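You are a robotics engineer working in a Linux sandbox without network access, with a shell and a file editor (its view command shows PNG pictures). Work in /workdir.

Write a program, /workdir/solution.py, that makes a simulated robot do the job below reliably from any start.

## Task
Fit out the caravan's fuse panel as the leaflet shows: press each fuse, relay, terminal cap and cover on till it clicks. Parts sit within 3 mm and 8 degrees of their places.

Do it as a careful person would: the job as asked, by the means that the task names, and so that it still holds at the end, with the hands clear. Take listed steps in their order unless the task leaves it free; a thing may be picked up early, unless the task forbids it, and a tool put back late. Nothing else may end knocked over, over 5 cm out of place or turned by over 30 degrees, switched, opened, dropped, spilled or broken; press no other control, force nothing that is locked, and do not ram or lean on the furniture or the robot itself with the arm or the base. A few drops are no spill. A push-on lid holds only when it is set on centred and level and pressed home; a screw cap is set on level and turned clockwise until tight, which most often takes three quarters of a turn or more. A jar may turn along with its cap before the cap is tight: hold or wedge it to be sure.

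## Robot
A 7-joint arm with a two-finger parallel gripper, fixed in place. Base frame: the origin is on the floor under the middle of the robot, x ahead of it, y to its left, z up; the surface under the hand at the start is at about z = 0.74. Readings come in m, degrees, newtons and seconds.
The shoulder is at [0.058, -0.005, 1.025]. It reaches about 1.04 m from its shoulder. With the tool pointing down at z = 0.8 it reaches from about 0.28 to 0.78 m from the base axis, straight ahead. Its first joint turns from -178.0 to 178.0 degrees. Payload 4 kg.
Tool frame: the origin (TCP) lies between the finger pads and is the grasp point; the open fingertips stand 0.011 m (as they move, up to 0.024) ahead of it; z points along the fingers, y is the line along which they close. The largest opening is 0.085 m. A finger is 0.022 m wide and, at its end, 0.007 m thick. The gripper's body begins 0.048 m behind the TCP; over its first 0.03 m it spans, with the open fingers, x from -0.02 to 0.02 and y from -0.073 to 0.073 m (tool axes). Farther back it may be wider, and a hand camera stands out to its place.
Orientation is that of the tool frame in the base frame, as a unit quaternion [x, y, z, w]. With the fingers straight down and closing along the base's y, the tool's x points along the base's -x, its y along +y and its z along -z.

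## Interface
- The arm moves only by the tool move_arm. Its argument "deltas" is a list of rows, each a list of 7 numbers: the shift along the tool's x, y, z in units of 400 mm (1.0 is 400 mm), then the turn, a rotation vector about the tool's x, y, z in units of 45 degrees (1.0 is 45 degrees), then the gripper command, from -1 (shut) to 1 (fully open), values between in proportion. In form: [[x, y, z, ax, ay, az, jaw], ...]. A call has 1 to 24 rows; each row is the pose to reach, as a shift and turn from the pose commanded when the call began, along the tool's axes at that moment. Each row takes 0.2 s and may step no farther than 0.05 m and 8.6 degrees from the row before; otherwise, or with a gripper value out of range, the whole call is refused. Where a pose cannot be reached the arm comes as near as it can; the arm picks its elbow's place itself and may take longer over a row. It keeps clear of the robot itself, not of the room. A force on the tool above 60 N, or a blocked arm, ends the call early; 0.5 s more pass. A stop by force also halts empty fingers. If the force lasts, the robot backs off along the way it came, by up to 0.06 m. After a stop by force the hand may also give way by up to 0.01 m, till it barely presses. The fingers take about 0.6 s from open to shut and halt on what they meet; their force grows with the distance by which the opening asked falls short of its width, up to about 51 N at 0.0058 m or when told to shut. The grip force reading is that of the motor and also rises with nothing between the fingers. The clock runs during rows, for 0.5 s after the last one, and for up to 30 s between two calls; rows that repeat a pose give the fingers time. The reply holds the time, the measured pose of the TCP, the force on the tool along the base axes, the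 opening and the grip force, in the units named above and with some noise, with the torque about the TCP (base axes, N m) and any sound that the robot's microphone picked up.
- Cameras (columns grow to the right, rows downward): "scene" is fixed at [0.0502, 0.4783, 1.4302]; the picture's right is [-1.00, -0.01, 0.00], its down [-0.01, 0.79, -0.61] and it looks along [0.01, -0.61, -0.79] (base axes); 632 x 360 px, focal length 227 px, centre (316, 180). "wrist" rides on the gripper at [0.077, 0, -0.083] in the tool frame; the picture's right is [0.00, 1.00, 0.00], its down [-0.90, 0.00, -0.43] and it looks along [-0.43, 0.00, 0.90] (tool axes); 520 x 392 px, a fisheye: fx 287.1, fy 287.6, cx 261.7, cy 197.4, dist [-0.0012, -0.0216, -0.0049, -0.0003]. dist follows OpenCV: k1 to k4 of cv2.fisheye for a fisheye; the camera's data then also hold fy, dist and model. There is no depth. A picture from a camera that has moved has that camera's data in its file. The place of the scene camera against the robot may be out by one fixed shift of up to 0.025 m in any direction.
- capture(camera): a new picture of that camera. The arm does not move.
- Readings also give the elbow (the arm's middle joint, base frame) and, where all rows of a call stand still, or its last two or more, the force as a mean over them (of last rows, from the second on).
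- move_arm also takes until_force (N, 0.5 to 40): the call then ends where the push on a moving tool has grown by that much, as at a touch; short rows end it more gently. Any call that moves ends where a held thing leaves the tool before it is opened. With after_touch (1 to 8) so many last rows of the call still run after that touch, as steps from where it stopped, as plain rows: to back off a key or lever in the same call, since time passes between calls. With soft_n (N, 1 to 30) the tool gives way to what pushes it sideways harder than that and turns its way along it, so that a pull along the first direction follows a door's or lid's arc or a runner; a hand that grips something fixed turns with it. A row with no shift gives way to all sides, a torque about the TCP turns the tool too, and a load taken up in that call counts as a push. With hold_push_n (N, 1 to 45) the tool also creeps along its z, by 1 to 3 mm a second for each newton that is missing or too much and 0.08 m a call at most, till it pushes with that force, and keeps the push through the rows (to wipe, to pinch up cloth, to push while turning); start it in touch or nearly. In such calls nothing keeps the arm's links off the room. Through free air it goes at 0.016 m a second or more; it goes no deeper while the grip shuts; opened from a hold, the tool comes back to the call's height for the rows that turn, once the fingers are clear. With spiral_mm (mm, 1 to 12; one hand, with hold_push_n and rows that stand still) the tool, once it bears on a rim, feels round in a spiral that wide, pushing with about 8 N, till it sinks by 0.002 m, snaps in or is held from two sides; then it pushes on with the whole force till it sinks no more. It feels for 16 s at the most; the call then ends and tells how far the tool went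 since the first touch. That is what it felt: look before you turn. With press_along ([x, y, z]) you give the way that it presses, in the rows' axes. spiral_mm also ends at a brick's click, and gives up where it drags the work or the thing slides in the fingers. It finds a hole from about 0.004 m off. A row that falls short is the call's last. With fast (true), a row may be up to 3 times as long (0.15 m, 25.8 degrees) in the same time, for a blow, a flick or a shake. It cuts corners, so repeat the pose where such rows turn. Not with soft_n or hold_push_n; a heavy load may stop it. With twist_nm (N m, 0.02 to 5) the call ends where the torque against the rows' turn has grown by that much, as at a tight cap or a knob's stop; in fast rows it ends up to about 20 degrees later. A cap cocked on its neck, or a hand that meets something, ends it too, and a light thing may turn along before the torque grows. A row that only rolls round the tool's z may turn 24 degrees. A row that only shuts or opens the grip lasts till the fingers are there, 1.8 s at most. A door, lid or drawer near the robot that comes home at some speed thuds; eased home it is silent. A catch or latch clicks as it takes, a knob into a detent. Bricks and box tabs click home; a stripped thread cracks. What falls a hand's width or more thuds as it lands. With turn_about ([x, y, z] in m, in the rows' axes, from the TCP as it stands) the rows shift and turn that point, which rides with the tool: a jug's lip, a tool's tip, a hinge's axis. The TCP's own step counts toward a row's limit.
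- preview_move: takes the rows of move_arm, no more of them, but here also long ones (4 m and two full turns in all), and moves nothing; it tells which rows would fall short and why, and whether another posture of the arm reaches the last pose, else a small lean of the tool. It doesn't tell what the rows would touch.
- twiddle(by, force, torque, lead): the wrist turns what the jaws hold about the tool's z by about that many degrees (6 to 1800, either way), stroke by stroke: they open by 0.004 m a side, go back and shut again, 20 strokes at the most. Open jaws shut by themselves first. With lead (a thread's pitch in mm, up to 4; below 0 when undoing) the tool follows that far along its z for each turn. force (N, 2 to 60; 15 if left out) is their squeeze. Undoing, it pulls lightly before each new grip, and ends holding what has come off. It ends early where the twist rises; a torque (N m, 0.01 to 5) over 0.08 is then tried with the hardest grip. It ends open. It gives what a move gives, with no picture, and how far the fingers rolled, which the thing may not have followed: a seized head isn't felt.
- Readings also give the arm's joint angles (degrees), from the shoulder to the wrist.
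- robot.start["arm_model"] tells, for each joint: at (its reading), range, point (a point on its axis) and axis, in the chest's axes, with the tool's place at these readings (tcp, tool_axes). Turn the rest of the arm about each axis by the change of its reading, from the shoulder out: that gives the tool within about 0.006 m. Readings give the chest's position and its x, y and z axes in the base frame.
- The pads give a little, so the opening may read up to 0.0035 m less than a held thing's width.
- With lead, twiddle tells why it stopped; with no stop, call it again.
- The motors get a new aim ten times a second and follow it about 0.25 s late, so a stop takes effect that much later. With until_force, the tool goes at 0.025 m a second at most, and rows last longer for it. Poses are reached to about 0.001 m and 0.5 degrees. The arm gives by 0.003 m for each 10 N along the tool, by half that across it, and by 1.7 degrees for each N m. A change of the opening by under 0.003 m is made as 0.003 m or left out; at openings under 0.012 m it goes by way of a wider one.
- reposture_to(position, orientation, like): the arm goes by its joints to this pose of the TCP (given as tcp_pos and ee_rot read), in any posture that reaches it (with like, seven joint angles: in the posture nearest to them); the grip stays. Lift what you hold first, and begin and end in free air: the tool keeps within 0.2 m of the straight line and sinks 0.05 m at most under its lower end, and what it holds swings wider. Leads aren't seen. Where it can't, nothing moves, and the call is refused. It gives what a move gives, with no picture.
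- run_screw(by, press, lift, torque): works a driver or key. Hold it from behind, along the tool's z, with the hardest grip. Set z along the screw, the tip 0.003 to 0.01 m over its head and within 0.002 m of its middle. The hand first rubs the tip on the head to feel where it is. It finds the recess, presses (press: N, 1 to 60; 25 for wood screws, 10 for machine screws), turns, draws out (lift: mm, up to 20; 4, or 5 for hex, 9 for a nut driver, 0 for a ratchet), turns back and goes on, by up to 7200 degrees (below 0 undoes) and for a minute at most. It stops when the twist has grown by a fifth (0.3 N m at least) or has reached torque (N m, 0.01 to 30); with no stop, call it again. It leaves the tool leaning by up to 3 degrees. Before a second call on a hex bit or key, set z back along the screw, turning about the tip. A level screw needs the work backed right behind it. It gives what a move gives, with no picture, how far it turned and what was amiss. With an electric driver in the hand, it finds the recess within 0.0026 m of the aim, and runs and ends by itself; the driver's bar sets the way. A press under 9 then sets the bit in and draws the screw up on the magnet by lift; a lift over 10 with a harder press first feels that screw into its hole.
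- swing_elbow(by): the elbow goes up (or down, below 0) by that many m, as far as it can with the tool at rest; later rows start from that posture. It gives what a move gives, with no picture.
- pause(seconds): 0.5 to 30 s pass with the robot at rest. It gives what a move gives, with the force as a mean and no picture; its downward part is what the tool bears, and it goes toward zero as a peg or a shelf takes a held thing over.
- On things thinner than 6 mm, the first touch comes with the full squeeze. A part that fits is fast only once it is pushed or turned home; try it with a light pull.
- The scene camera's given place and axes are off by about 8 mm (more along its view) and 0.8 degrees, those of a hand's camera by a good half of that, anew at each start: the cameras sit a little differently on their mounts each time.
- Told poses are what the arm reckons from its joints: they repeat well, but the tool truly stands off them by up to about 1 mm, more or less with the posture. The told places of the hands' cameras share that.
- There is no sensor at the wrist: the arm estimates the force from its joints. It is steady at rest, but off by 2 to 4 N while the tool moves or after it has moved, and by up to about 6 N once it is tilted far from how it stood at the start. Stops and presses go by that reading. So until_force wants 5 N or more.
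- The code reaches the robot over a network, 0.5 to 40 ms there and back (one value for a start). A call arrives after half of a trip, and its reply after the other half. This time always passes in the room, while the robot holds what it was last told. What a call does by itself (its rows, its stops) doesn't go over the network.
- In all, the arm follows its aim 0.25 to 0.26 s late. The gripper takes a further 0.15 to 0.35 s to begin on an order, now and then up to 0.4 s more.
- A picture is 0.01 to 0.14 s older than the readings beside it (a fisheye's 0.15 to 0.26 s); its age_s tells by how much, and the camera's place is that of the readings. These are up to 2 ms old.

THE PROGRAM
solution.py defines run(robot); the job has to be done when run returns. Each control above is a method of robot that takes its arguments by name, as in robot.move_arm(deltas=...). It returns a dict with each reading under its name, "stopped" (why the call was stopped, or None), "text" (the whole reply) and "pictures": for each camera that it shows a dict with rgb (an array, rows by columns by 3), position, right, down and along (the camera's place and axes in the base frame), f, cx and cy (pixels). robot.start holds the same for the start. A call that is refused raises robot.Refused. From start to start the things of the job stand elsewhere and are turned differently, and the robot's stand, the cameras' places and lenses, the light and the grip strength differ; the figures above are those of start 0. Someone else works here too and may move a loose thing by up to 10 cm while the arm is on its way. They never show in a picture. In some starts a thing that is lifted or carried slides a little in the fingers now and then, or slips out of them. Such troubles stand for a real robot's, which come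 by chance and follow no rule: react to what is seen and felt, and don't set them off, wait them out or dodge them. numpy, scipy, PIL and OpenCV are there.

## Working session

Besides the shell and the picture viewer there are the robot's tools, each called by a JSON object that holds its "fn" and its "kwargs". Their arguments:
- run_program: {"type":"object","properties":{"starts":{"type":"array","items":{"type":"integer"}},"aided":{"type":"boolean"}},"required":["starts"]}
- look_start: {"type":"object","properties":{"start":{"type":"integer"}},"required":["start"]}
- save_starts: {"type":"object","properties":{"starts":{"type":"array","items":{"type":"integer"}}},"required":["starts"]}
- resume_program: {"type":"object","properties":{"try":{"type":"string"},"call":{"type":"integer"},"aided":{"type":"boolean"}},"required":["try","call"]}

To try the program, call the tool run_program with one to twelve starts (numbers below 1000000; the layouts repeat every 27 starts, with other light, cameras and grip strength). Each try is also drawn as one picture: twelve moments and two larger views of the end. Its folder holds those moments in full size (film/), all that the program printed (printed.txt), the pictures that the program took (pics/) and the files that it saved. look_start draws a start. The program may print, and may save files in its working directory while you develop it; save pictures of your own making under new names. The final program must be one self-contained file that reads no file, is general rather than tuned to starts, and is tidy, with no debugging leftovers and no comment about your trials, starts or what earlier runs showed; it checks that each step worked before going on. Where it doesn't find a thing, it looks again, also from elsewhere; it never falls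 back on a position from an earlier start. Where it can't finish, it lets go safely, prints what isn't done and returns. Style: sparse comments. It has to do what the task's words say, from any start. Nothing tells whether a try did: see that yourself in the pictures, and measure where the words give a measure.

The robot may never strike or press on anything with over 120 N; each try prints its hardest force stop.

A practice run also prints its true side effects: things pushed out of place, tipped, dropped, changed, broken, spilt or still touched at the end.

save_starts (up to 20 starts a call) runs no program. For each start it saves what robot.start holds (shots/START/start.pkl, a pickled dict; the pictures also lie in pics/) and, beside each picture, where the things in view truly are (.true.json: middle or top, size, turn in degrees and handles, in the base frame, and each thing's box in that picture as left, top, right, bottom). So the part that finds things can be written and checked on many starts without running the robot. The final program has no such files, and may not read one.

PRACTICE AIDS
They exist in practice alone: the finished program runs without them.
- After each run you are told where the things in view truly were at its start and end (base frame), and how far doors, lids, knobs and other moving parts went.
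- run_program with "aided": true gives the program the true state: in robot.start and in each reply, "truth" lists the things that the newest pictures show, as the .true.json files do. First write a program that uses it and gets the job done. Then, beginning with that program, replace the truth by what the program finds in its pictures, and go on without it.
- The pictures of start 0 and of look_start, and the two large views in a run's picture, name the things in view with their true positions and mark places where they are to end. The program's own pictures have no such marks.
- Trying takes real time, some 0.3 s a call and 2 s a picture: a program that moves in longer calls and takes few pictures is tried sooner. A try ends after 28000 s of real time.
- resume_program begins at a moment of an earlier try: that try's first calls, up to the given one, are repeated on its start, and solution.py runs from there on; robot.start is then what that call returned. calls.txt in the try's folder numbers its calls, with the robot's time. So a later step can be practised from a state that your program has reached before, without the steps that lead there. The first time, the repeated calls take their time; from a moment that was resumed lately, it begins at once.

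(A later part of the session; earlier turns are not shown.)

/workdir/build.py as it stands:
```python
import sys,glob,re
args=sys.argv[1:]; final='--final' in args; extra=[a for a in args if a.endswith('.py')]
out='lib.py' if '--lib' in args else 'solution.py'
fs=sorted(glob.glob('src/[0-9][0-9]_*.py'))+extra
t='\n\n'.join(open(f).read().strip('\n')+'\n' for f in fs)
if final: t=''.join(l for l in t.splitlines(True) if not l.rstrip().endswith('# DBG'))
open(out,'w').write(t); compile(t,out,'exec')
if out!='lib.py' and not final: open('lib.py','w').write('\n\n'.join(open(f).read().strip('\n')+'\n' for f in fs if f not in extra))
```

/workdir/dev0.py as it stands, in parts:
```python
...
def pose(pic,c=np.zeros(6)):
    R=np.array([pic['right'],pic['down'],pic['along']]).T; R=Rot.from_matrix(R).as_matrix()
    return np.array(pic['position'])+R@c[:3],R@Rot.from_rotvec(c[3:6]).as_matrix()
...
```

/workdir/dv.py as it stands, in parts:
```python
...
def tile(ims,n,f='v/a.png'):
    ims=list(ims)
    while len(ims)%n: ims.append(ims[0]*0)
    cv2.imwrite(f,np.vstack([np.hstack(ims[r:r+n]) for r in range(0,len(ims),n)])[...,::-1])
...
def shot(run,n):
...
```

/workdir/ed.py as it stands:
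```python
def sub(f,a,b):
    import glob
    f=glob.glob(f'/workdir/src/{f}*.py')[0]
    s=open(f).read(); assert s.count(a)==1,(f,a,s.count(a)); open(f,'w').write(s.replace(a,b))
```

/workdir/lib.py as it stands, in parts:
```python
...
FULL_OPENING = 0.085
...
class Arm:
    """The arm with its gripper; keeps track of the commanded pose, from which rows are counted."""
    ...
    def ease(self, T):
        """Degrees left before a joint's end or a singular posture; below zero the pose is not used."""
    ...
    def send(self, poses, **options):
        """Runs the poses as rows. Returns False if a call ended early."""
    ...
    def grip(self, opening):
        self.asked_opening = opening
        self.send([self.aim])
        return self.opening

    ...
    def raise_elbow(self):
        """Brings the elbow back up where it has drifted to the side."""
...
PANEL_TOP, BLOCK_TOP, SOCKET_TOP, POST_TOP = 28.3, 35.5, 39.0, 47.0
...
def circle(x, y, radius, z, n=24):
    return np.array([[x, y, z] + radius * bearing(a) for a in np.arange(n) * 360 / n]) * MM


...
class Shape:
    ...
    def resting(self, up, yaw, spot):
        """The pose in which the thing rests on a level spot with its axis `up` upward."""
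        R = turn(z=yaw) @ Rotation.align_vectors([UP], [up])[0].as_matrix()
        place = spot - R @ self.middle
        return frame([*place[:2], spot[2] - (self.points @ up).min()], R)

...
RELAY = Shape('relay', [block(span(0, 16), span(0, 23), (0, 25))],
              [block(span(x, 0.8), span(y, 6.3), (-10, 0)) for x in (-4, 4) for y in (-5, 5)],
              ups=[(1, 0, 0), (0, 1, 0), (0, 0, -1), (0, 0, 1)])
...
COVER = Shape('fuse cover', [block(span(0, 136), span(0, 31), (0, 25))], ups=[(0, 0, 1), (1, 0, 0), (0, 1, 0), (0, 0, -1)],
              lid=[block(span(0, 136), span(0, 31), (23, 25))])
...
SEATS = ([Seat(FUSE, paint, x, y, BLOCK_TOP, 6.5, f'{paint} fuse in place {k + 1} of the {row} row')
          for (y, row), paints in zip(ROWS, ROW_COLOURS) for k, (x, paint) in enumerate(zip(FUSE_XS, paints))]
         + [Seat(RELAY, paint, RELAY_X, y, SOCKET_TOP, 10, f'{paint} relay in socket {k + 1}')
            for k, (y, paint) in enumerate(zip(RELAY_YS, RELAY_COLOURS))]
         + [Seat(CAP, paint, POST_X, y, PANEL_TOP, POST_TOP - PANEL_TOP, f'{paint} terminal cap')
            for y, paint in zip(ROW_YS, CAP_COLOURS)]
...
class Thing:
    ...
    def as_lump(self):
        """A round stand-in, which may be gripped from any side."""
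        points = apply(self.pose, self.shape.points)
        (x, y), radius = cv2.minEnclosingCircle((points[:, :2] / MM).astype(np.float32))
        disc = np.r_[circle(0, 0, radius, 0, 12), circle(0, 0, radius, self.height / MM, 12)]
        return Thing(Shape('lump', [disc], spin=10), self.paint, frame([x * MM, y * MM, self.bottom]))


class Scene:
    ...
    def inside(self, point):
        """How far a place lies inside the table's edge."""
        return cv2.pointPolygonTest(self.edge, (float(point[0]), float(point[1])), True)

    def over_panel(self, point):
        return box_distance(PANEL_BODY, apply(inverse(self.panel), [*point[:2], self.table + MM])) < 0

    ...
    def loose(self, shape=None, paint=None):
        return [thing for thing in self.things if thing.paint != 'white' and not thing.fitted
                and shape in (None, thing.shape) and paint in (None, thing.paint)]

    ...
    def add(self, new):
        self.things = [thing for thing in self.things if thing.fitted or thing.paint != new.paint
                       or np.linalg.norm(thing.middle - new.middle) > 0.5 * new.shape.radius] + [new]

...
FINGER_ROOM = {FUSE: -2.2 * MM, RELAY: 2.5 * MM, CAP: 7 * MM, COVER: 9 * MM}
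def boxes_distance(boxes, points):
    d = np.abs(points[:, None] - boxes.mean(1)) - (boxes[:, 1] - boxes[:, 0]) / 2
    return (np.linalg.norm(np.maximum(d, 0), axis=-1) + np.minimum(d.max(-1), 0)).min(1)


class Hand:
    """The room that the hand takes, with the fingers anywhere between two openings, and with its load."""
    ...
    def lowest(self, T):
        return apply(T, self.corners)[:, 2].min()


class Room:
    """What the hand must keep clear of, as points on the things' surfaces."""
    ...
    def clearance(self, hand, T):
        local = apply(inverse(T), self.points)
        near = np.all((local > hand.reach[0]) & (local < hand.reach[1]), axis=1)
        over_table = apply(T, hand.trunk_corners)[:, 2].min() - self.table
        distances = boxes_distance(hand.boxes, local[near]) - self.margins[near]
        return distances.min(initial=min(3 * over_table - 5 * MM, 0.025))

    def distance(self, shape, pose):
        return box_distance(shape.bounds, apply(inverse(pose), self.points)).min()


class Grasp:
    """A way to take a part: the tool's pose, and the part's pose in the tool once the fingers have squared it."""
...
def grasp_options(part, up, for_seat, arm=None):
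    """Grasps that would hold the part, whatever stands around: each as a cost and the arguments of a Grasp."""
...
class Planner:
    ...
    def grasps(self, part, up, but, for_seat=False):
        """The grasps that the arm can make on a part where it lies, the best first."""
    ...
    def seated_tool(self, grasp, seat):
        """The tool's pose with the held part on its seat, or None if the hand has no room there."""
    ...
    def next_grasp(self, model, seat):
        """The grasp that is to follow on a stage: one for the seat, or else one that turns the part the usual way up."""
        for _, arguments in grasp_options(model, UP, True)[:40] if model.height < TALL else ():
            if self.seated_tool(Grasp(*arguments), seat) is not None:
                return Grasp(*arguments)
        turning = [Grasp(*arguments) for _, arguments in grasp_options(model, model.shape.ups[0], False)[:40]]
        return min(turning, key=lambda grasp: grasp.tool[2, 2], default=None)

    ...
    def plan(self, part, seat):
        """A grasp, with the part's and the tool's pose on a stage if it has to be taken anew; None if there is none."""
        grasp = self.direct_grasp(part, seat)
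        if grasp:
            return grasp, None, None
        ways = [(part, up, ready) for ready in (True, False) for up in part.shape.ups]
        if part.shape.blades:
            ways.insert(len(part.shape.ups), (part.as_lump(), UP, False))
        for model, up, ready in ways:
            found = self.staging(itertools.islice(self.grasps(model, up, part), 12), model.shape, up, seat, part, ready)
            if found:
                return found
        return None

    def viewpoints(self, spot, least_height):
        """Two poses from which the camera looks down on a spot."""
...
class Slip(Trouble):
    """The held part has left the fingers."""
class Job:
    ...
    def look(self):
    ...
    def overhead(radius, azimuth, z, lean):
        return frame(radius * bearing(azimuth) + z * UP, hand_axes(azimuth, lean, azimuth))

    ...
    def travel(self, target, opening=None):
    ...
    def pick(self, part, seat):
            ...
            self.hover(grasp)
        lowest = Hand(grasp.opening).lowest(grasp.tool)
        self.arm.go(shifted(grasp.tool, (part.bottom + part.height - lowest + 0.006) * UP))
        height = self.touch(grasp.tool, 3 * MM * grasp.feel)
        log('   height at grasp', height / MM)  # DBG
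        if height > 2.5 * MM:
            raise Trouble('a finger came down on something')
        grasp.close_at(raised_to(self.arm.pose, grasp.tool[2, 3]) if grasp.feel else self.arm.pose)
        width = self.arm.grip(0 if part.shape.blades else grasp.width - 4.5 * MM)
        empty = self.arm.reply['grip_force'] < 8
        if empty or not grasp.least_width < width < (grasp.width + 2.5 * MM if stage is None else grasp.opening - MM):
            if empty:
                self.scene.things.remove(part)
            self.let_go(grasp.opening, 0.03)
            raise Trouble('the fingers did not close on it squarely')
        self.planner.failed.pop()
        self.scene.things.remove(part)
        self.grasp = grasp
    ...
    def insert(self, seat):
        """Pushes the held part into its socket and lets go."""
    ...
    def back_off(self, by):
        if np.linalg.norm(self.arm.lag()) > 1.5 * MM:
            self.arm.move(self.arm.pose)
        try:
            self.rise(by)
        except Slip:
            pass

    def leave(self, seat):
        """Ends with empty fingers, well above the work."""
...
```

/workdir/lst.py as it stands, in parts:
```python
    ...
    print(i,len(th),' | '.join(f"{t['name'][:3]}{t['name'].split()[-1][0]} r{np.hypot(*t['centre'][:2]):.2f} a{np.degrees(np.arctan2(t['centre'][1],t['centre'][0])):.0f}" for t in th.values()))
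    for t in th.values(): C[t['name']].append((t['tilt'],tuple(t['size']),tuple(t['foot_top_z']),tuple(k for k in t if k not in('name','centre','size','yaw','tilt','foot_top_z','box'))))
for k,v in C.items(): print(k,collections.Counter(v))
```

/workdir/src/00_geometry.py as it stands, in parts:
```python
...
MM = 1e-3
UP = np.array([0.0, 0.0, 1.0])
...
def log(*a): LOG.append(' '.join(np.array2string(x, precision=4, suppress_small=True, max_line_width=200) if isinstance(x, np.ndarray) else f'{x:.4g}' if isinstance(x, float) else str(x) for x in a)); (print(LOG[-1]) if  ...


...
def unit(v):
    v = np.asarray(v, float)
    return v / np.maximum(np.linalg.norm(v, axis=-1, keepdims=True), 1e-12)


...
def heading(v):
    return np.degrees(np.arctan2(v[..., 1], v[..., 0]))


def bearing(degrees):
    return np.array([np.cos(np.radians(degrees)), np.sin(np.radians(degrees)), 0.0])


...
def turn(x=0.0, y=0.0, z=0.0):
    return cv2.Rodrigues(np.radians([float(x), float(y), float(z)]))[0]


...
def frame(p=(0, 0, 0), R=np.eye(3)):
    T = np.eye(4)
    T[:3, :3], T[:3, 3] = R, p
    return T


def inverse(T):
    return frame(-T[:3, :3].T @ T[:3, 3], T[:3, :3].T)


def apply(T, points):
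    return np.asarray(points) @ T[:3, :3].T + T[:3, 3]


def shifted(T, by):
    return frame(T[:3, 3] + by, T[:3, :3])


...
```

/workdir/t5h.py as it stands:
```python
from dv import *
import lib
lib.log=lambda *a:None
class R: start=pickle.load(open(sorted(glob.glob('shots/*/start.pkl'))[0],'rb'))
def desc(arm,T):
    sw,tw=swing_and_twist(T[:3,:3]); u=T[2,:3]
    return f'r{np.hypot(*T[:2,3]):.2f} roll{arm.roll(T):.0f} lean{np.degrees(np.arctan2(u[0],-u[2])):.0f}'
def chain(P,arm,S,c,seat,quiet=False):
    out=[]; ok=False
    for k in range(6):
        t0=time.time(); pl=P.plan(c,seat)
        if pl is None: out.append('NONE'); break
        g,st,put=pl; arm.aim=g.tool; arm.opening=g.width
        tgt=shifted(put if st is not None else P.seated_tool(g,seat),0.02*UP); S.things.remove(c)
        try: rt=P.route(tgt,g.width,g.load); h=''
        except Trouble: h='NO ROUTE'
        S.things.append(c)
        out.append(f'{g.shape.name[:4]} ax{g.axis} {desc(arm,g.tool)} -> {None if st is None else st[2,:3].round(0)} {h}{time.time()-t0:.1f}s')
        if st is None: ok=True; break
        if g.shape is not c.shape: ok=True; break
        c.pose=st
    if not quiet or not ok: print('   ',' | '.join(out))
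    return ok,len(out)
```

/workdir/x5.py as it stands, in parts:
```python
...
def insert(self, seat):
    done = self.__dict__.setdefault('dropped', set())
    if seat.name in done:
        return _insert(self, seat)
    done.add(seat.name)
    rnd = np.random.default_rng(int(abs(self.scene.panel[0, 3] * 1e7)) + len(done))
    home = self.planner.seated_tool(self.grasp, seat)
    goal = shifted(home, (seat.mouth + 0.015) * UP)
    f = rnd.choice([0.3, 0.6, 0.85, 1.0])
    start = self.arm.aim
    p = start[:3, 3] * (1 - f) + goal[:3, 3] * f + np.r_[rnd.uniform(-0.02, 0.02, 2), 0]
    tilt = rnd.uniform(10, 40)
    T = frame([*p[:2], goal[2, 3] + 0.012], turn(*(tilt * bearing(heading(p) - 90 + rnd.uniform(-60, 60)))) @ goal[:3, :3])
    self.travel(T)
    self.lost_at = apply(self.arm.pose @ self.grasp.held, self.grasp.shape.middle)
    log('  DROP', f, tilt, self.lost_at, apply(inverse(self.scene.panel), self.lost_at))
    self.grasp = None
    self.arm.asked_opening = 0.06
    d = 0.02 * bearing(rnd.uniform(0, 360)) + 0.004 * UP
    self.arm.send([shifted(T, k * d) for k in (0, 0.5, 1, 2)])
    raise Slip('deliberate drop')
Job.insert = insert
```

```bash
cd /workdir && cat > t7.py <<'E'
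# random placements of a fallen part; does the plan chain end at the seat?
from t5h import *
kind=sys.argv[1]; N=int(sys.argv[2]); rnd=np.random.default_rng(int(sys.argv[3]) if len(sys.argv)>3 else 0)
idx={'fuse':range(10),'relay':range(10,13),'cap':range(13,15),'cover':range(15,17)}[kind]
runs=sorted(glob.glob('runs/023_start*')); arm=Arm(R); bad=0; lens=[]
for i in range(N):
    run=runs[rnd.integers(len(runs))][5:]; v,S=shot(run,17); k=int(rnd.choice(idx)); seat=SEATS[k]
    for s in SEATS[:k]:
        l=S.loose(s.shape,s.paint)
        if l: S.things.remove(l[0])
        S.things.append(Thing(s.shape,s.paint,S.panel@frame(s.place))); S.things[-1].fitted=True
    l=S.loose(seat.shape,seat.paint)
    if not l: continue
    c=l[0]; start=c.middle; goal=apply(S.panel,seat.place); room=Room(S,c)
    for _ in range(200):
        f=rnd.uniform(0,1); p=start*(1-f)+goal*f+0.05*rnd.normal(size=3); p[2]=S.table+(PANEL_TOP*MM if S.over_panel(p) else 0)
        up=seat.shape.ups[rnd.integers(len(seat.shape.ups))]; c.pose=seat.shape.resting(up,rnd.uniform(0,360),p)
        rm=Room(S,c,p[2])
        if rm.distance(c.shape,c.pose)>0.5*MM and S.inside(p)>0.02: break
    P=Planner(arm,S); pose0=c.pose
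    ok,n=chain(P,arm,S,c,seat,True); lens.append(n)
    if not ok: bad+=1; print('  ^',run,k,'up',up.round(1),'panel xyz',(apply(inverse(S.panel),p)/MM).round(),'yaw',round(heading((inverse(S.panel)@pose0)[:3,1])),'r',np.hypot(*p[:2]).round(2),'gap',round(rm.distance(c.shape,pose0)/MM,1))
print(kind,'bad',bad,'of',len(lens),np.bincount(lens))
E
(timeout 560 python3 t7.py cap 90 > v/o1.txt; timeout 300 python3 t7.py cover 30 > v/o4.txt ) & (timeout 280 python3 t7.py fuse 90 > v/o2.txt;  timeout 280 python3 t7.py relay 70 > v/o3.txt ) ; wait; cat v/o[1-4].txt | cut -c1-220
```

```text
    NONE
  ^ 023_start58 13 up [1. 0. 0.] panel xyz [78. 91.  0.] yaw -174 r 0.65 gap 9.9
cap bad 1 of 90 [ 0 25 24 41]
    fuse ax0 r0.61 roll-34 lean-12 -> [0. 1. 0.] 1.8s | fuse ax0 r0.48 roll-26 lean0 -> [0. 1. 0.] 0.6s | fuse ax0 r0.48 roll-26 lean0 -> [0. 1. 0.] 0.6s | fuse ax0 r0.48 roll-26 lean0 -> [0. 1. 0.] 0.6s | fuse ax0 r0.48
  ^ 023_start59 2 up [0. 1. 0.] panel xyz [-72.  -4.  28.] yaw 64 r 0.61 gap 7.3
    fuse ax0 r0.67 roll-75 lean-25 -> [0. 1. 0.] 0.5s | fuse ax0 r0.52 roll-90 lean0 -> [0. 1. 0.] 0.8s | fuse ax0 r0.49 roll-26 lean0 -> [0. 1. 0.] 0.4s | fuse ax0 r0.57 roll0 lean0 -> [0. 1. 0.] 0.4s | fuse ax0 r0.57 r
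  ^ 023_start56 2 up [ 0.  0. -1.] panel xyz [129.  67.  28.] yaw 7 r 0.67 gap 27.3
    fuse ax0 r0.56 roll-44 lean0 -> [0. 1. 0.] 0.5s | fuse ax0 r0.48 roll-26 lean0 -> [0. 1. 0.] 0.5s | fuse ax0 r0.46 roll0 lean0 -> [0. 1. 0.] 0.4s | fuse ax0 r0.46 roll0 lean0 -> [0. 1. 0.] 0.4s | fuse ax0 r0.46 roll0
  ^ 023_start59 3 up [0. 1. 0.] panel xyz [ 346. -124.    0.] yaw -172 r 0.56 gap 75.1
    fuse ax0 r0.56 roll-12 lean-25 -> [0. 1. 0.] 0.7s | fuse ax0 r0.46 roll-90 lean0 -> [0. 1. 0.] 0.7s | fuse ax0 r0.59 roll-26 lean0 -> [0. 1. 0.] 0.4s | fuse ax0 r0.57 roll0 lean0 -> [0. 1. 0.] 0.4s | fuse ax0 r0.57 r
  ^ 023_start62 2 up [ 0.  0. -1.] panel xyz [ -8. -61.  28.] yaw 85 r 0.55 gap 8.6
    fuse ax0 r0.71 roll-112 lean-25 -> [0. 1. 0.] 0.6s | fuse ax0 r0.49 roll-90 lean0 -> [0. 1. 0.] 0.8s | fuse ax0 r0.48 roll-26 lean0 -> [0. 1. 0.] 0.5s | fuse ax0 r0.57 roll0 lean0 -> [0. 1. 0.] 0.4s | fuse ax0 r0.57 
  ^ 023_start55 2 up [ 0.  0. -1.] panel xyz [ 29. 113.   0.] yaw -25 r 0.71 gap 36.7
    fuse ax0 r0.56 roll-35 lean0 -> [0. 1. 0.] 0.7s | fuse ax0 r0.57 roll0 lean0 -> [0. 1. 0.] 0.4s | fuse ax0 r0.57 roll0 lean0 -> [0. 1. 0.] 0.4s | fuse ax0 r0.57 roll0 lean0 -> [0. 1. 0.] 0.4s | fuse ax0 r0.57 roll0 l
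  ^ 023_start62 2 up [0. 1. 0.] panel xyz [-70. -61.  28.] yaw 70 r 0.57 gap 5.6
    fuse ax0 r0.71 roll-145 lean0 -> [ 0.  0. -1.] 9.2s | fuse ax0 r0.44 roll-26 lean-25 -> [0. 1. 0.] 0.6s | fuse ax0 r0.49 roll-90 lean0 -> [0. 1. 0.] 0.7s | fuse ax0 r0.48 roll-26 lean0 -> [0. 1. 0.] 0.5s | fuse ax0 r
  ^ 023_start55 4 up [ 0.  0. -1.] panel xyz [-99.  80.   0.] yaw 135 r 0.7 gap 1.7
    fuse ax0 r0.67 roll78 lean-25 -> [0. 1. 0.] 0.7s | fuse ax0 r0.49 roll-90 lean0 -> [0. 1. 0.] 0.7s | fuse ax0 r0.48 roll-26 lean0 -> [0. 1. 0.] 0.4s | fuse ax0 r0.57 roll0 lean0 -> [0. 1. 0.] 0.4s | fuse ax0 r0.57 ro
  ^ 023_start55 2 up [ 0.  0. -1.] panel xyz [-62.  56.  28.] yaw -7 r 0.67 gap 9.3
    fuse ax0 r0.51 roll-40 lean0 -> [0. 1. 0.] 0.6s | fuse ax0 r0.57 roll0 lean0 -> [0. 1. 0.] 0.4s | fuse ax0 r0.57 roll0 lean0 -> [0. 1. 0.] 0.4s | fuse ax0 r0.57 roll0 lean0 -> [0. 1. 0.] 0.4s | fuse ax0 r0.57 roll0 l
  ^ 023_start56 1 up [0. 1. 0.] panel xyz [ 177. -105.    0.] yaw 35 r 0.5 gap 13.2
    fuse ax0 r0.53 roll-104 lean0 -> [0. 1. 0.] 0.5s | fuse ax0 r0.48 roll-26 lean0 -> [0. 1. 0.] 0.5s | fuse ax0 r0.46 roll0 lean0 -> [0. 1. 0.] 0.4s | fuse ax0 r0.46 roll0 lean0 -> [0. 1. 0.] 0.4s | fuse ax0 r0.46 roll
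  ^ 023_start59 3 up [0. 1. 0.] panel xyz [ 342. -152.    0.] yaw 126 r 0.53 gap 94.6
    NONE
  ^ 023_start58 8 up [ 0.  0. -1.] panel xyz [-276.  107.    0.] yaw -131 r 0.71 gap 4.4
    fuse ax0 r0.67 roll-148 lean-25 -> [0. 1. 0.] 0.6s | fuse ax0 r0.49 roll-90 lean0 -> [0. 1. 0.] 0.8s | fuse ax0 r0.48 roll-26 lean0 -> [0. 1. 0.] 0.5s | fuse ax0 r0.57 roll0 lean0 -> [0. 1. 0.] 0.5s | fuse ax0 r0.57 
  ^ 023_start55 2 up [ 0.  0. -1.] panel xyz [-82.  65.  28.] yaw 130 r 0.68 gap 13.1
    fuse ax0 r0.59 roll-92 lean-25 -> [0. 1. 0.] 0.8s | fuse ax0 r0.46 roll-90 lean0 -> [0. 1. 0.] 0.6s | fuse ax0 r0.59 roll-26 lean0 -> [0. 1. 0.] 0.4s | fuse ax0 r0.59 roll0 lean0 -> [0. 1. 0.] 0.4s | fuse ax0 r0.59 r
  ^ 023_start62 0 up [ 0.  0. -1.] panel xyz [ 22. -15.  28.] yaw 1 r 0.59 gap 3.1
fuse bad 13 of 90 [ 0  7 68  3  0  0 12]
    rela ax0 r0.73 roll-102 lean-25 -> [0. 1. 0.] 0.8s | rela ax0 r0.49 roll-90 lean0 -> [0. 1. 0.] 2.9s | rela ax0 r0.48 roll-26 lean0 -> [0. 1. 0.] 1.8s | rela ax0 r0.47 roll-13 lean0 -> [0. 1. 0.] 1.7s | rela ax0 r0.4
  ^ 023_start55 10 up [ 0.  0. -1.] panel xyz [155. 123.   0.] yaw -25 r 0.73 gap 48.9
relay bad 1 of 70 [ 0  1 60  5  3  0  1]
cover bad 0 of 30 [ 0  5  6 16  3]
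```

```bash
cd /workdir && python3 - <<'E'
from ed import sub
sub('60','''        good = hold > (0.3 if for_seat else 0.45)
        if for_seat:
            good &= ((places[:, None] + ends - pose[:3, 3]) @ pose[:3, 2]).min(1) >= FINGER_ROOM[shape]
''','''        level_after = ((places[:, None] + ends - pose[:3, 3]) @ pose[:3, :3] @ up).min(1)
        good = (hold > (0.3 if for_seat else 0.45)) & (level_after >= floor)
''')
sub('60','''    waist = part''','''    floor = FINGER_ROOM[shape] if for_seat else (shape.points @ up).min() - 3.5 * MM
    waist = part''')
E
python3 build.py
(timeout 280 python3 t7.py cap 90 1 > v/o1.txt; timeout 280 python3 t7.py cover 40 1 > v/o4.txt ) & (timeout 280 python3 t7.py fuse 120 > v/o2.txt;  timeout 280 python3 t7.py relay 70 > v/o3.txt ) ; wait; cat v/o[1-4].txt | cut -c1-220
```

```text
    NONE
  ^ 023_start54 13 up [1. 0. 0.] panel xyz [96. 92.  0.] yaw -111 r 0.65 gap 2.8
    NONE
  ^ 023_start59 13 up [1. 0. 0.] panel xyz [100. -89.   0.] yaw 167 r 0.51 gap 7.0
cap bad 2 of 90 [ 0 32 31 27]
    NONE
  ^ 023_start58 8 up [ 0.  0. -1.] panel xyz [-276.  107.    0.] yaw -131 r 0.71 gap 4.4
fuse bad 1 of 120 [ 0 24 90  6]
    rela ax0 r0.73 roll-102 lean-25 -> [0. 1. 0.] 0.9s | rela ax0 r0.49 roll-90 lean0 -> [0. 1. 0.] 3.1s | rela ax0 r0.48 roll-26 lean0 -> [0. 1. 0.] 2.0s | rela ax0 r0.47 roll-13 lean0 -> [0. 1. 0.] 1.8s | rela ax0 r0.4
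  ^ 023_start55 10 up [ 0.  0. -1.] panel xyz [155. 123.   0.] yaw -25 r 0.73 gap 48.9
relay bad 1 of 70 [ 0  1 65  3  0  0  1]
cover bad 0 of 40 [ 0  7 12 20  1]
```

```bash
cd /workdir && cat > t8.py <<'E'
from t5h import *
arm=Arm(R); v,S=shot('023_start55',17); k=10; seat=SEATS[k]
for s in SEATS[:k]:
    l=S.loose(s.shape,s.paint)
    if l: S.things.remove(l[0])
    S.things.append(Thing(s.shape,s.paint,S.panel@frame(s.place))); S.things[-1].fitted=True
c=S.loose(seat.shape,seat.paint)[0]; P=Planner(arm,S)
c.pose=RELAY.resting(RELAY.ups[1],0,np.array([0.45,-0.25,S.table]))
g=P.next_grasp(c,seat); print('next',g.axis,desc(arm,g.tool),g.held[:3,3],desc(arm,P.seated_tool(g,seat)) if P.seated_tool(g,seat) is not None else None)
for up in RELAY.ups:
    o=grasp_options(c,up,False); print(up,len(o),set(a[2] for _,a in o))
o=grasp_options(c,UP,True); print(len(o),[(round(x,1),a[2],P.seated_tool(Grasp(*a),seat) is not None) for x,a in o[:40]])
for i in range(3):
    g,st,put=P.plan(c,seat); print(g.axis,desc(arm,g.tool),st is None or st[2,:3])
    if st is None: break
    c.pose=st
    print([(round(g.cost,1),desc(arm,g.tool),P.seated_tool(g,seat) is not None) for g in itertools.islice(P.grasps(c,UP,c,True),12)])
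E
python3 t8.py
```

```text
next 2 r0.52 roll32 lean-25 [-0.00289544 -0.0075      0.01691378] None
[1. 0. 0.] 46 {2}
[0. 1. 0.] 3940 {0, 2}
[ 0.  0. -1.] 418 {0}
[0. 0. 1.] 642 {0}
148 [(np.float64(1.8), 0, False), (np.float64(1.8), 0, False), (np.float64(1.9), 0, False), (np.float64(1.9), 0, False), (np.float64(1.9), 0, False), (np.float64(1.9), 0, False), (np.float64(1.9), 0, False), (np.float64(1.9), 0, False), (np.float64(1.9), 0, False), (np.float64(1.9), 0, False), (np.float64(2.0), 0, False), (np.float64(2.0), 0, False), (np.float64(2.0), 0, False), (np.float64(2.0), 0, False), (np.float64(2.0), 0, False), (np.float64(2.0), 0, False), (np.float64(2.0), 0, False), (np.float64(2.0), 0, False), (np.float64(2.0), 0, False), (np.float64(2.0), 0, False), (np.float64(2.1), 0, False), (np.float64(2.1), 0, False), (np.float64(2.1), 0, False), (np.float64(2.1), 0, False), (np.float64(2.1), 0, False), (np.float64(2.1), 0, False), (np.float64(2.1), 0, False), (np.float64(2.1), 0, False), (np.float64(2.2), 0, False), (np.float64(2.2), 0, False), (np.float64(2.2), 0, False), (np.float64(2.2), 0, False), (np.float64(2.2), 0, False), (np.float64(2.2), 0, False), (np.float64(2.2), 0, False), (np.float64(2.2), 0, False), (np.float64(2.3), 0, False), (np.float64(2.3), 0, False), (np.float64(2.4), 0, False), (np.float64(2.4), 0, False)]
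0 r0.52 roll-57 lean0 [0.00000000e+00 1.00000000e+00 2.22044605e-16]
[]
0 r0.48 roll-26 lean0 [0.00000000e+00 1.00000000e+00 2.22044605e-16]
[]
0 r0.47 roll-13 lean0 [0.00000000e+00 1.00000000e+00 2.22044605e-16]
[]
```

```bash
cd /workdir && cat >> t8.py <<'E'
up=RELAY.ups[0]
gs=list(itertools.islice(P.grasps(c,up,c),12)); print(len(gs),[desc(arm,g.tool) for g in gs])
room=Room(S,c,c.bottom)
for cost,a in grasp_options(c,up,False,arm)[:6]:
    g=Grasp(*a); h=Hand(g.opening,g.width); print(round(cost,1),desc(arm,g.tool),arm.ease(g.tool),room.clearance(h,g.tool),boxes_distance(h.trunk,apply(g.held,c.shape.skin)).min())
model=Thing(RELAY,'black',RELAY.resting(up,0,S.table*UP))
for g in gs:
    h=Hand(g.opening,g.width); tool=model.pose@inverse(g.held); print((S.table-h.lowest(tool))/MM,apply(tool,h.trunk_corners)[:,2].min()-S.table)
E
python3 t8.py | tail -22 | cut -c1-400
```

```text
[]
0 r0.47 roll-13 lean0 [0.00000000e+00 1.00000000e+00 2.22044605e-16]
[]
12 ['r0.47 roll-102 lean-25', 'r0.47 roll-102 lean-25', 'r0.47 roll-102 lean-25', 'r0.47 roll-102 lean-25', 'r0.48 roll76 lean-25', 'r0.47 roll-101 lean-25', 'r0.48 roll76 lean-25', 'r0.47 roll-102 lean-25', 'r0.48 roll-104 lean-25', 'r0.47 roll-101 lean-25', 'r0.47 roll-102 lean-25', 'r0.48 roll76 lean-25']
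5.1 r0.47 roll79 lean65 20.29171809024703 -0.011793039105888973 0.026804715398605242
5.1 r0.48 roll-105 lean65 18.800277208800225 -0.013487333513392628 0.026804715398605194
5.3 r0.48 roll76 lean-25 40.77083108235067 0.0023690480745910208 0.02498721924138581
5.3 r0.47 roll-102 lean-25 27.43212812688016 0.014004951107086938 0.024987219241385816
5.8 r0.48 roll-105 lean65 18.439578717851205 -0.013423351213378596 0.029523638759715098
5.8 r0.47 roll79 lean65 20.651838961537536 -0.01107744237456973 0.029523638759715202
1.9693856574032331 0.0033030977474196588
1.969385657403122 0.00330309774741977
1.9693856574032331 0.0033030977474196588
1.969385657403122 0.00330309774741977
1.969385657403122 0.00330309774741977
-1.0306143425968806 0.0063030977474197725
1.969385657403122 0.00330309774741977
1.969385657403122 0.00330309774741977
1.969385657403122 0.00330309774741977
-1.0306143425967695 0.0063030977474196614
1.969385657403122 0.00330309774741977
1.969385657403122 0.00330309774741977
```

```bash
cd /workdir && python3 - <<'E'
from ed import sub
sub('60','''        ways = [(part, up, ready) for ready in (True, False) for up in part.shape.ups]
        if part.shape.blades:
            ways.insert(len(part.shape.ups), (part.as_lump(), UP, False))
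''','''        ways = [(part, up, ready) for up in part.shape.ups for ready in (True, False)] + [(part.as_lump(), UP, False)]
''')
sub('70','''        width = self.arm.grip(0 if part.shape.blades else grasp.width - 4.5 * MM)
''','''        narrowest = grasp.width if grasp.shape is part.shape else np.ptp(part.shape.core, axis=0).min()
        width = self.arm.grip(0 if part.shape.blades else narrowest - 4.5 * MM)
''')
E
python3 build.py
(timeout 280 python3 t7.py cap 90 1 > v/o1.txt; timeout 280 python3 t7.py fuse 120 5 > v/o4.txt ) & (timeout 280 python3 t7.py relay 100 3 > v/o2.txt;  timeout 280 python3 t7.py relay 70 > v/o3.txt ) ; wait; cat v/o[1-4].txt | cut -c1-220
```

```text
    NONE
  ^ 023_start54 13 up [1. 0. 0.] panel xyz [96. 92.  0.] yaw -111 r 0.65 gap 2.8
cap bad 1 of 90 [ 0 32 31 27]
relay bad 0 of 100 [ 0  2 79 16  3]
relay bad 0 of 70 [ 0  1 60  8  1]
    NONE
  ^ 023_start64 0 up [ 0.  0. -1.] panel xyz [  4. 210.   0.] yaw -13 r 0.76 gap 9.6
    NONE
  ^ 023_start60 5 up [1. 0. 0.] panel xyz [321. -31.   0.] yaw 124 r 0.61 gap 2.4
    NONE
  ^ 023_start59 9 up [1. 0. 0.] panel xyz [328. -23.   0.] yaw 129 r 0.64 gap 2.7
fuse bad 3 of 120 [ 0  9 86 18  6  1]
```

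```bash
cd /workdir && cat > t9.py <<'E'
from t5h import *
import matplotlib; 
E
python3 t9.py 2>&1 | tail -1; cat > t9.py <<'E'
from t5h import *
arm=Arm(R); ims=[]
for run,k,up,xy,yaw in (('023_start64',0,2,(4,210),-13),('023_start60',5,0,(321,-31),124),('023_start59',9,0,(328,-23),129),('023_start54',13,1,(96,92),-111)):
    v,S=shot(run,17); seat=SEATS[k]; c=S.loose(seat.shape,seat.paint)[0]; p=apply(S.panel,np.array([*xy,0])*MM)
    P0=seat.shape.resting(seat.shape.ups[up],0,p); y0=heading((inverse(S.panel)@P0)[:3,1]); c.pose=seat.shape.resting(seat.shape.ups[up],yaw-y0,p)
    im=np.full((400,400,3),255,np.uint8)
    for pts,col in ((Room(S,c).points,None),(apply(c.pose,c.shape.skin),(255,0,0))):
        for q in pts[np.argsort(pts[:,2])]:
            h=int(min((q[2]-S.table)/0.04,1)*200); cv2.circle(im,tuple(np.round((q-p)[[1,0]]*-2500+200).astype(int).tolist()),2,col or (200-h,200-h,255-h),-1)
    ims.append(im)
tile(ims,4)
E
python3 t9.py
```

```text
ModuleNotFoundError: No module named 'matplotlib'
```

View /workdir/v/a.png

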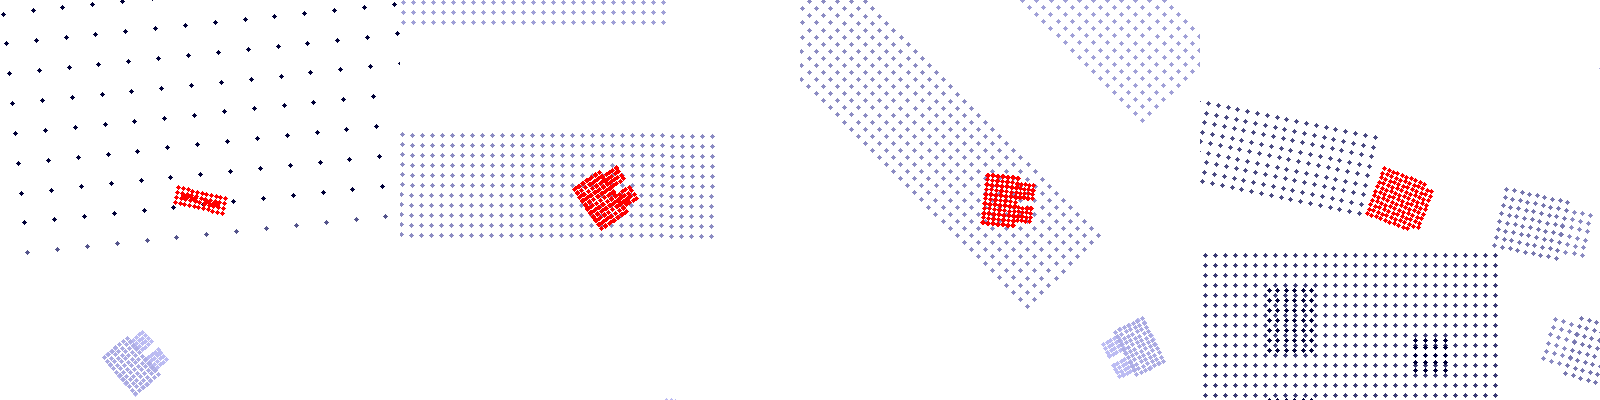

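```bash
cd /workdir && cat > x6.py <<'E'
_insert, _look, _fit = Job.insert, Job.look, Job.fit
DROPS = (4, 8, 11, 12, 13, 14, 15, 16)
def truth(self, tag):
    r = self.robot.capture(camera='wrist').get('truth')
    r = r['things'] if isinstance(r, dict) else r
    for t in r or []:
        if tag in t['name'] and abs(t['centre'][2] - (0.781 if 'cover' in tag else 0)) >= 0: log('  TRUTH', t['name'], t['centre'], t['yaw'], t.get('tilt'), t['foot_top_z'])
def insert(self, seat):
    done = self.__dict__.setdefault('dropped', set()); k = SEATS.index(seat)
    if k in done or k not in DROPS:
        return _insert(self, seat)
    done.add(k)
    rnd = np.random.default_rng(int(abs(self.scene.panel[0, 3] * 1e7)) + len(done))
    home = self.planner.seated_tool(self.grasp, seat)
    goal = shifted(home, (seat.mouth + 0.015) * UP)
    start = self.arm.aim
    p = goal[:3, 3] + unit(start[:3, 3] - goal[:3, 3]) * rnd.uniform(0, 0.11) + np.r_[rnd.uniform(-0.02, 0.02, 2), 0]
    tilt = rnd.uniform(0, 15) if seat.shape is COVER else rnd.uniform(5, 30)
    T = frame([*p[:2], goal[2, 3] + 0.022], turn(*(tilt * bearing(heading(p) - 90 + rnd.uniform(-60, 60)))) @ turn(z=rnd.uniform(-50, 50)) @ goal[:3, :3])
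    self.travel(T)
    self.lost_at = apply(self.arm.pose @ self.grasp.held, self.grasp.shape.middle)
    log('  DROP', tilt, self.lost_at, apply(inverse(self.scene.panel), self.lost_at))
    self.grasp = None
    self.arm.asked_opening = 0.06
    d = 0.02 * bearing(rnd.uniform(0, 360)) + 0.004 * UP
    self.arm.send([shifted(T, k * d) for k in (0, 0.5, 1, 2)])
    if seat.shape is COVER and 'truth' in self.robot.start:
        self.back_off(0.025)
        for spot, height in ((self.lost_at, 0.19), (self.scene.panel[:3, 3], 0.24)):
            for pose in self.planner.viewpoints(np.array([*spot[:2], self.scene.table]), height):
                self.travel(pose, FULL_OPENING); self.arm.raise_elbow(); self.look()
        truth(self, 'cover')
    raise Slip('deliberate drop')
def fit(self, seat):
    if not _fit(self, seat):
        log('  FAILED', seat.name); print('FAILED', seat.name)
        self.leave(seat); self.lost_at = None
        if 'truth' in self.robot.start:
            self.travel(self.overhead(0.5, heading(self.scene.panel[:3, 3]), 1.02, 15), FULL_OPENING); self.look(); truth(self, (seat.paint + ' ' if seat.paint != 'clear' else '') + seat.shape.name)
    return True
Job.insert, Job.fit = insert, fit
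_print = print
def print(*a):
    if 'deliberate' not in a[0]: _print(*a)
E
python3 build.py x6.py
```

```text
(no output)
```

{"fn": "run_program", "kwargs": {"starts": [0,1,5,7,14,15,16,18,20,22,39,40], "aided": true}}

```text
start 0: the program ran to its end; ended at 1695 s after 1220 calls; force stops 0; side effects: none; picture: runs/025_start0/film.png
truly, at the start (base frame, m): red fuse middle [0.688, -0.188, 0.743], turned -164.0 degrees; orange fuse middle [0.693, 0.157, 0.743], turned -31.0 degrees; blue fuse middle [0.599, 0.294, 0.743], turned -170.0 degrees; red fuse middle [0.653, 0.106, 0.743], turned -177.0 degrees; yellow fuse middle [0.745, -0.314, 0.743], turned -52.0 degrees; blue fuse middle [0.557, -0.43, 0.743], turned 55.0 degrees; green fuse middle [0.495, 0.427, 0.743], turned 151.0 degrees; orange fuse middle [0.661, -0.479, 0.743], turned -16.0 degrees; yellow fuse middle [0.427, 0.044, 0.743], turned -107.0 degrees; red fuse middle [0.466, -0.292, 0.743], turned 98.0 degrees; black relay middle [0.581, -0.173, 0.748], turned 75.0 degrees; purple relay middle [0.667, -0.235, 0.748], turned 174.0 degrees; black relay middle [0.632, -0.152, 0.748], turned -103.0 degrees; red terminal cap middle [0.676, -0.128, 0.751], turned 165.0 degrees; black terminal cap middle [0.718, -0.451, 0.751], turned 107.0 degrees; fuse cover middle [0.666, -0.016, 0.752], turned 78.0 degrees
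truly, at the end (base frame, m): red fuse middle [0.58, 0.03, 0.778], turned -90.0 degrees; orange fuse middle [0.58, 0.082, 0.778], turned -90.0 degrees; blue fuse middle [0.58, 0.056, 0.779], turned -90.0 degrees; red fuse middle [0.58, 0.108, 0.779], turned -90.0 degrees; yellow fuse middle [0.52, 0.03, 0.779], turned -90.0 degrees; blue fuse middle [0.52, 0.108, 0.781], turned -90.0 degrees; green fuse middle [0.519, 0.082, 0.779], turned -90.0 degrees; orange fuse middle [0.52, 0.056, 0.778], turned -90.0 degrees; yellow fuse middle [0.58, 0.004, 0.779], turned -90.0 degrees; red fuse middle [0.52, 0.004, 0.779], turned -90.0 degrees; black relay middle [0.506, -0.052, 0.787], turned -90.0 degrees; purple relay middle [0.55, -0.052, 0.787], turned 90.0 degrees; black relay middle [0.594, -0.052, 0.787], turned -90.0 degrees; red terminal cap middle [0.58, -0.108, 0.779], turned -47.0 degrees; black terminal cap middle [0.52, -0.108, 0.779], turned 98.0 degrees; fuse cover middle [0.58, 0.056, 0.781], turned -90.0 degrees
red fuse in place 5 of the front row: the part slipped out of the fingers
cover of the back row: it does not sit in the fingers as planned
cover of the front row: a finger came down on something
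cover of the front row: the fingers did not close on it squarely
cover of the front row: it does not sit in the fingers as planned
cover of the front row: it does not lie where it was expected
cover of the front row: it does not sit in the fingers as planned
cover of the front row: it does not sit in the fingers as planned
Every part has clicked home.

start 1: the program ran to its end; ended at 1940 s after 1553 calls; force stops 1, the hardest at 75 N; side effects: none; picture: runs/025_start1/film.png
truly, at the start (base frame, m): red fuse middle [0.287, -0.338, 0.743], turned 101.0 degrees; orange fuse middle [0.622, -0.431, 0.743], turned -43.0 degrees; blue fuse middle [0.543, -0.466, 0.743], turned -52.0 degrees; red fuse middle [0.576, -0.148, 0.743], turned 77.0 degrees; yellow fuse middle [0.262, -0.866, 0.743], turned -122.0 degrees; blue fuse middle [0.22, -0.683, 0.743], turned 125.0 degrees; green fuse middle [0.475, -0.207, 0.743], turned -109.0 degrees; orange fuse middle [0.512, -0.54, 0.743], turned 64.0 degrees; yellow fuse middle [0.752, -0.167, 0.743], turned 67.0 degrees; red fuse middle [0.357, -0.552, 0.743], turned -128.0 degrees; black relay middle [0.366, -0.776, 0.748], turned 102.0 degrees; purple relay middle [0.252, -0.447, 0.748], turned 114.0 degrees; black relay middle [0.442, -0.572, 0.748], turned -2.0 degrees; red terminal cap middle [0.196, -0.722, 0.751], turned -65.0 degrees; black terminal cap middle [0.2, -0.389, 0.751], turned -44.0 degrees; fuse cover middle [0.776, -0.275, 0.752], turned 48.0 degrees
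truly, at the end (base frame, m): red fuse middle [0.441, -0.365, 0.779], turned -135.0 degrees; orange fuse middle [0.539, -0.352, 0.779], turned -135.0 degrees; blue fuse middle [0.52, -0.37, 0.779], turned -135.0 degrees; red fuse middle [0.557, -0.334, 0.778], turned -135.0 degrees; yellow fuse middle [0.365, -0.093, 0.749], turned -168.0 degrees; blue fuse middle [0.515, -0.292, 0.778], turned -135.0 degrees; green fuse middle [0.496, -0.31, 0.778], turned -135.0 degrees; orange fuse middle [0.478, -0.328, 0.778], turned -135.0 degrees; yellow fuse middle [0.484, -0.408, 0.779], turned 45.0 degrees; red fuse middle [0.502, -0.389, 0.779], turned -135.0 degrees; black relay middle [0.391, -0.394, 0.787], turned -135.0 degrees; purple relay middle [0.423, -0.425, 0.787], turned 45.0 degrees; black relay middle [0.454, -0.457, 0.787], turned -135.0 degrees; red terminal cap middle [0.404, -0.487, 0.779], turned -133.0 degrees; black terminal cap middle [0.362, -0.444, 0.779], turned -180.0 degrees; fuse cover middle [0.478, -0.328, 0.781], turned 45.0 degrees
close on it squarely
yellow fuse in place 5 of the back row: it did not click
yellow fuse in place 5 of the back row: it does not lie where it was expected
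yellow fuse in place 5 of the back row: it does not lie where it was expected
yellow fuse in place 5 of the back row: it does not lie where it was expected
yellow fuse in place 5 of the back row: the arm did not get through
yellow fuse in place 5 of the back row: it does not lie where it was expected
yellow fuse in place 5 of the back row: it does not lie where it was expected
yellow fuse in place 4 of the front row: it does not lie where it was expected
yellow fuse in place 4 of the front row: it does not lie where it was expected
yellow fuse in place 4 of the front row: it does not lie where it was expected
yellow fuse in place 4 of the front row: it does not lie where it was expected
yellow fuse in place 4 of the front row: it does not lie where it was expected
yellow fuse in place 4 of the front row: it does not lie where it was expected
yellow fuse in place 4 of the front row: it does not lie where it was expected
yellow fuse in place 4 of the front row: it does not lie where it was expected
yellow fuse in place 4 of the front row: it does not lie where it was expected
yellow fuse in place 4 of the front row: it does not lie where it was expected
yellow fuse in place 4 of the front row: it does not lie where it was expected
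yellow fuse in place 4 of the front row: it does not lie where it was expected
yellow fuse in place 4 of the front row: it does not lie where it was expected
yellow fuse in place 4 of the front row: it does not lie where it was expected
yellow fuse in place 4 of the front row: it does not lie where it was expected
yellow fuse in place 4 of the front row: it does not lie where it was expected
yellow fuse in place 4 of the front row: it does not lie where it was expected
yellow fuse in place 4 of the front row: it does not lie where it was expected
yellow fuse in place 4 of the front row: it does not lie where it was expected
yellow fuse in place 4 of the front row: it does not lie where it was expected
FAILED yellow fuse in place 4 of the front row
red fuse in place 5 of the front row: the part slipped out of the fingers
black terminal cap: its socket was not felt
cover of the back row: it does not sit in the fingers as planned
cover of the back row: it does not sit in the fingers as planned
cover of the front row: the part slipped out of the fingers
Every part has clicked home.

start 5: the program ran to its end; ended at 1369 s after 1050 calls; force stops 0; side effects: none; picture: runs/025_start5/film.png
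truly, at the start (base frame, m): red fuse middle [0.035, -0.611, 0.743], turned -171.0 degrees; orange fuse middle [0.547, -0.19, 0.743], turned 138.0 degrees; blue fuse middle [0.385, -0.309, 0.743], turned 157.0 degrees; red fuse middle [0.461, -0.165, 0.743], turned 83.0 degrees; blue fuse middle [0.635, -0.398, 0.743], turned -28.0 degrees; green fuse middle [0.627, -0.029, 0.743], turned -44.0 degrees; orange fuse middle [0.278, -0.373, 0.743], turned 66.0 degrees; yellow fuse middle [0.438, -0.109, 0.743], turned -106.0 degrees; red fuse middle [0.151, -0.657, 0.743], turned 115.0 degrees; black relay middle [0.326, -0.326, 0.748], turned -166.0 degrees; purple relay middle [0.487, -0.547, 0.748], turned -61.0 degrees; black relay middle [0.546, -0.498, 0.748], turned -12.0 degrees; red terminal cap middle [0.236, -0.465, 0.751], turned -44.0 degrees; black terminal cap middle [0.254, -0.292, 0.751], turned 153.0 degrees; fuse cover middle [0.646, -0.286, 0.752], turned 28.0 degrees; fuse cover middle [0.819, -0.409, 0.752], turned 39.0 degrees
truly, at the end (base frame, m): red fuse middle [0.441, -0.365, 0.779], turned -135.0 degrees; orange fuse middle [0.539, -0.352, 0.778], turned -135.0 degrees; blue fuse middle [0.515, -0.292, 0.778], turned -135.0 degrees; red fuse middle [0.557, -0.334, 0.778], turned -135.0 degrees; yellow fuse middle [0.447, -0.394, 0.777], turned -75.0 degrees; blue fuse middle [0.521, -0.371, 0.779], turned -135.0 degrees; green fuse middle [0.497, -0.31, 0.778], turned -135.0 degrees; orange fuse middle [0.478, -0.328, 0.779], turned -135.0 degrees; yellow fuse middle [0.484, -0.408, 0.779], turned -135.0 degrees; red fuse middle [0.502, -0.389, 0.778], turned -135.0 degrees; black relay middle [0.392, -0.394, 0.787], turned -135.0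 degrees; purple relay middle [0.423, -0.426, 0.787], turned -135.0 degrees; black relay middle [0.454, -0.457, 0.787], turned -135.0 degrees; red terminal cap middle [0.404, -0.487, 0.779], turned 90.0 degrees; black terminal cap middle [0.362, -0.444, 0.779], turned 60.0 degrees; fuse cover middle [0.52, -0.371, 0.781], turned -135.0 degrees
orange fuse in place 2 of the back row: the fingers did not close on it squarely
FAILED yellow fuse in place 4 of the front row
cover of the back row: it does not sit in the fingers as planned
cover of the back row: it does not sit in the fingers as planned
Every part has clicked home.

start 7: the program ran to its end; ended at 1357 s after 1015 calls; force stops 0; side effects: none; picture: runs/025_start7/film.png
truly, at the start (base frame, m): red fuse middle [0.44, -0.164, 0.743], turned 133.0 degrees; orange fuse middle [0.555, 0.137, 0.743], turned 95.0 degrees; blue fuse middle [0.679, -0.082, 0.743], turned -119.0 degrees; red fuse middle [0.766, 0.227, 0.743], turned 86.0 degrees; yellow fuse middle [0.708, -0.184, 0.743], turned 108.0 degrees; blue fuse middle [0.489, -0.544, 0.743], turned 58.0 degrees; green fuse middle [0.649, 0.24, 0.743], turned 134.0 degrees; orange fuse middle [0.695, -0.505, 0.743], turned -157.0 degrees; yellow fuse middle [0.438, 0.059, 0.743], turned -163.0 degrees; red fuse middle [0.378, -0.121, 0.743], turned 91.0 degrees; black relay middle [0.566, -0.582, 0.748], turned -108.0 degrees; purple relay middle [0.635, -0.09, 0.748], turned 81.0 degrees; black relay middle [0.629, -0.212, 0.748], turned -88.0 degrees; red terminal cap middle [0.737, -0.353, 0.751], turned -132.0 degrees; black terminal cap middle [0.369, -0.507, 0.751], turned -21.0 degrees; fuse cover middle [0.648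, 0.321, 0.752], turned -32.0 degrees
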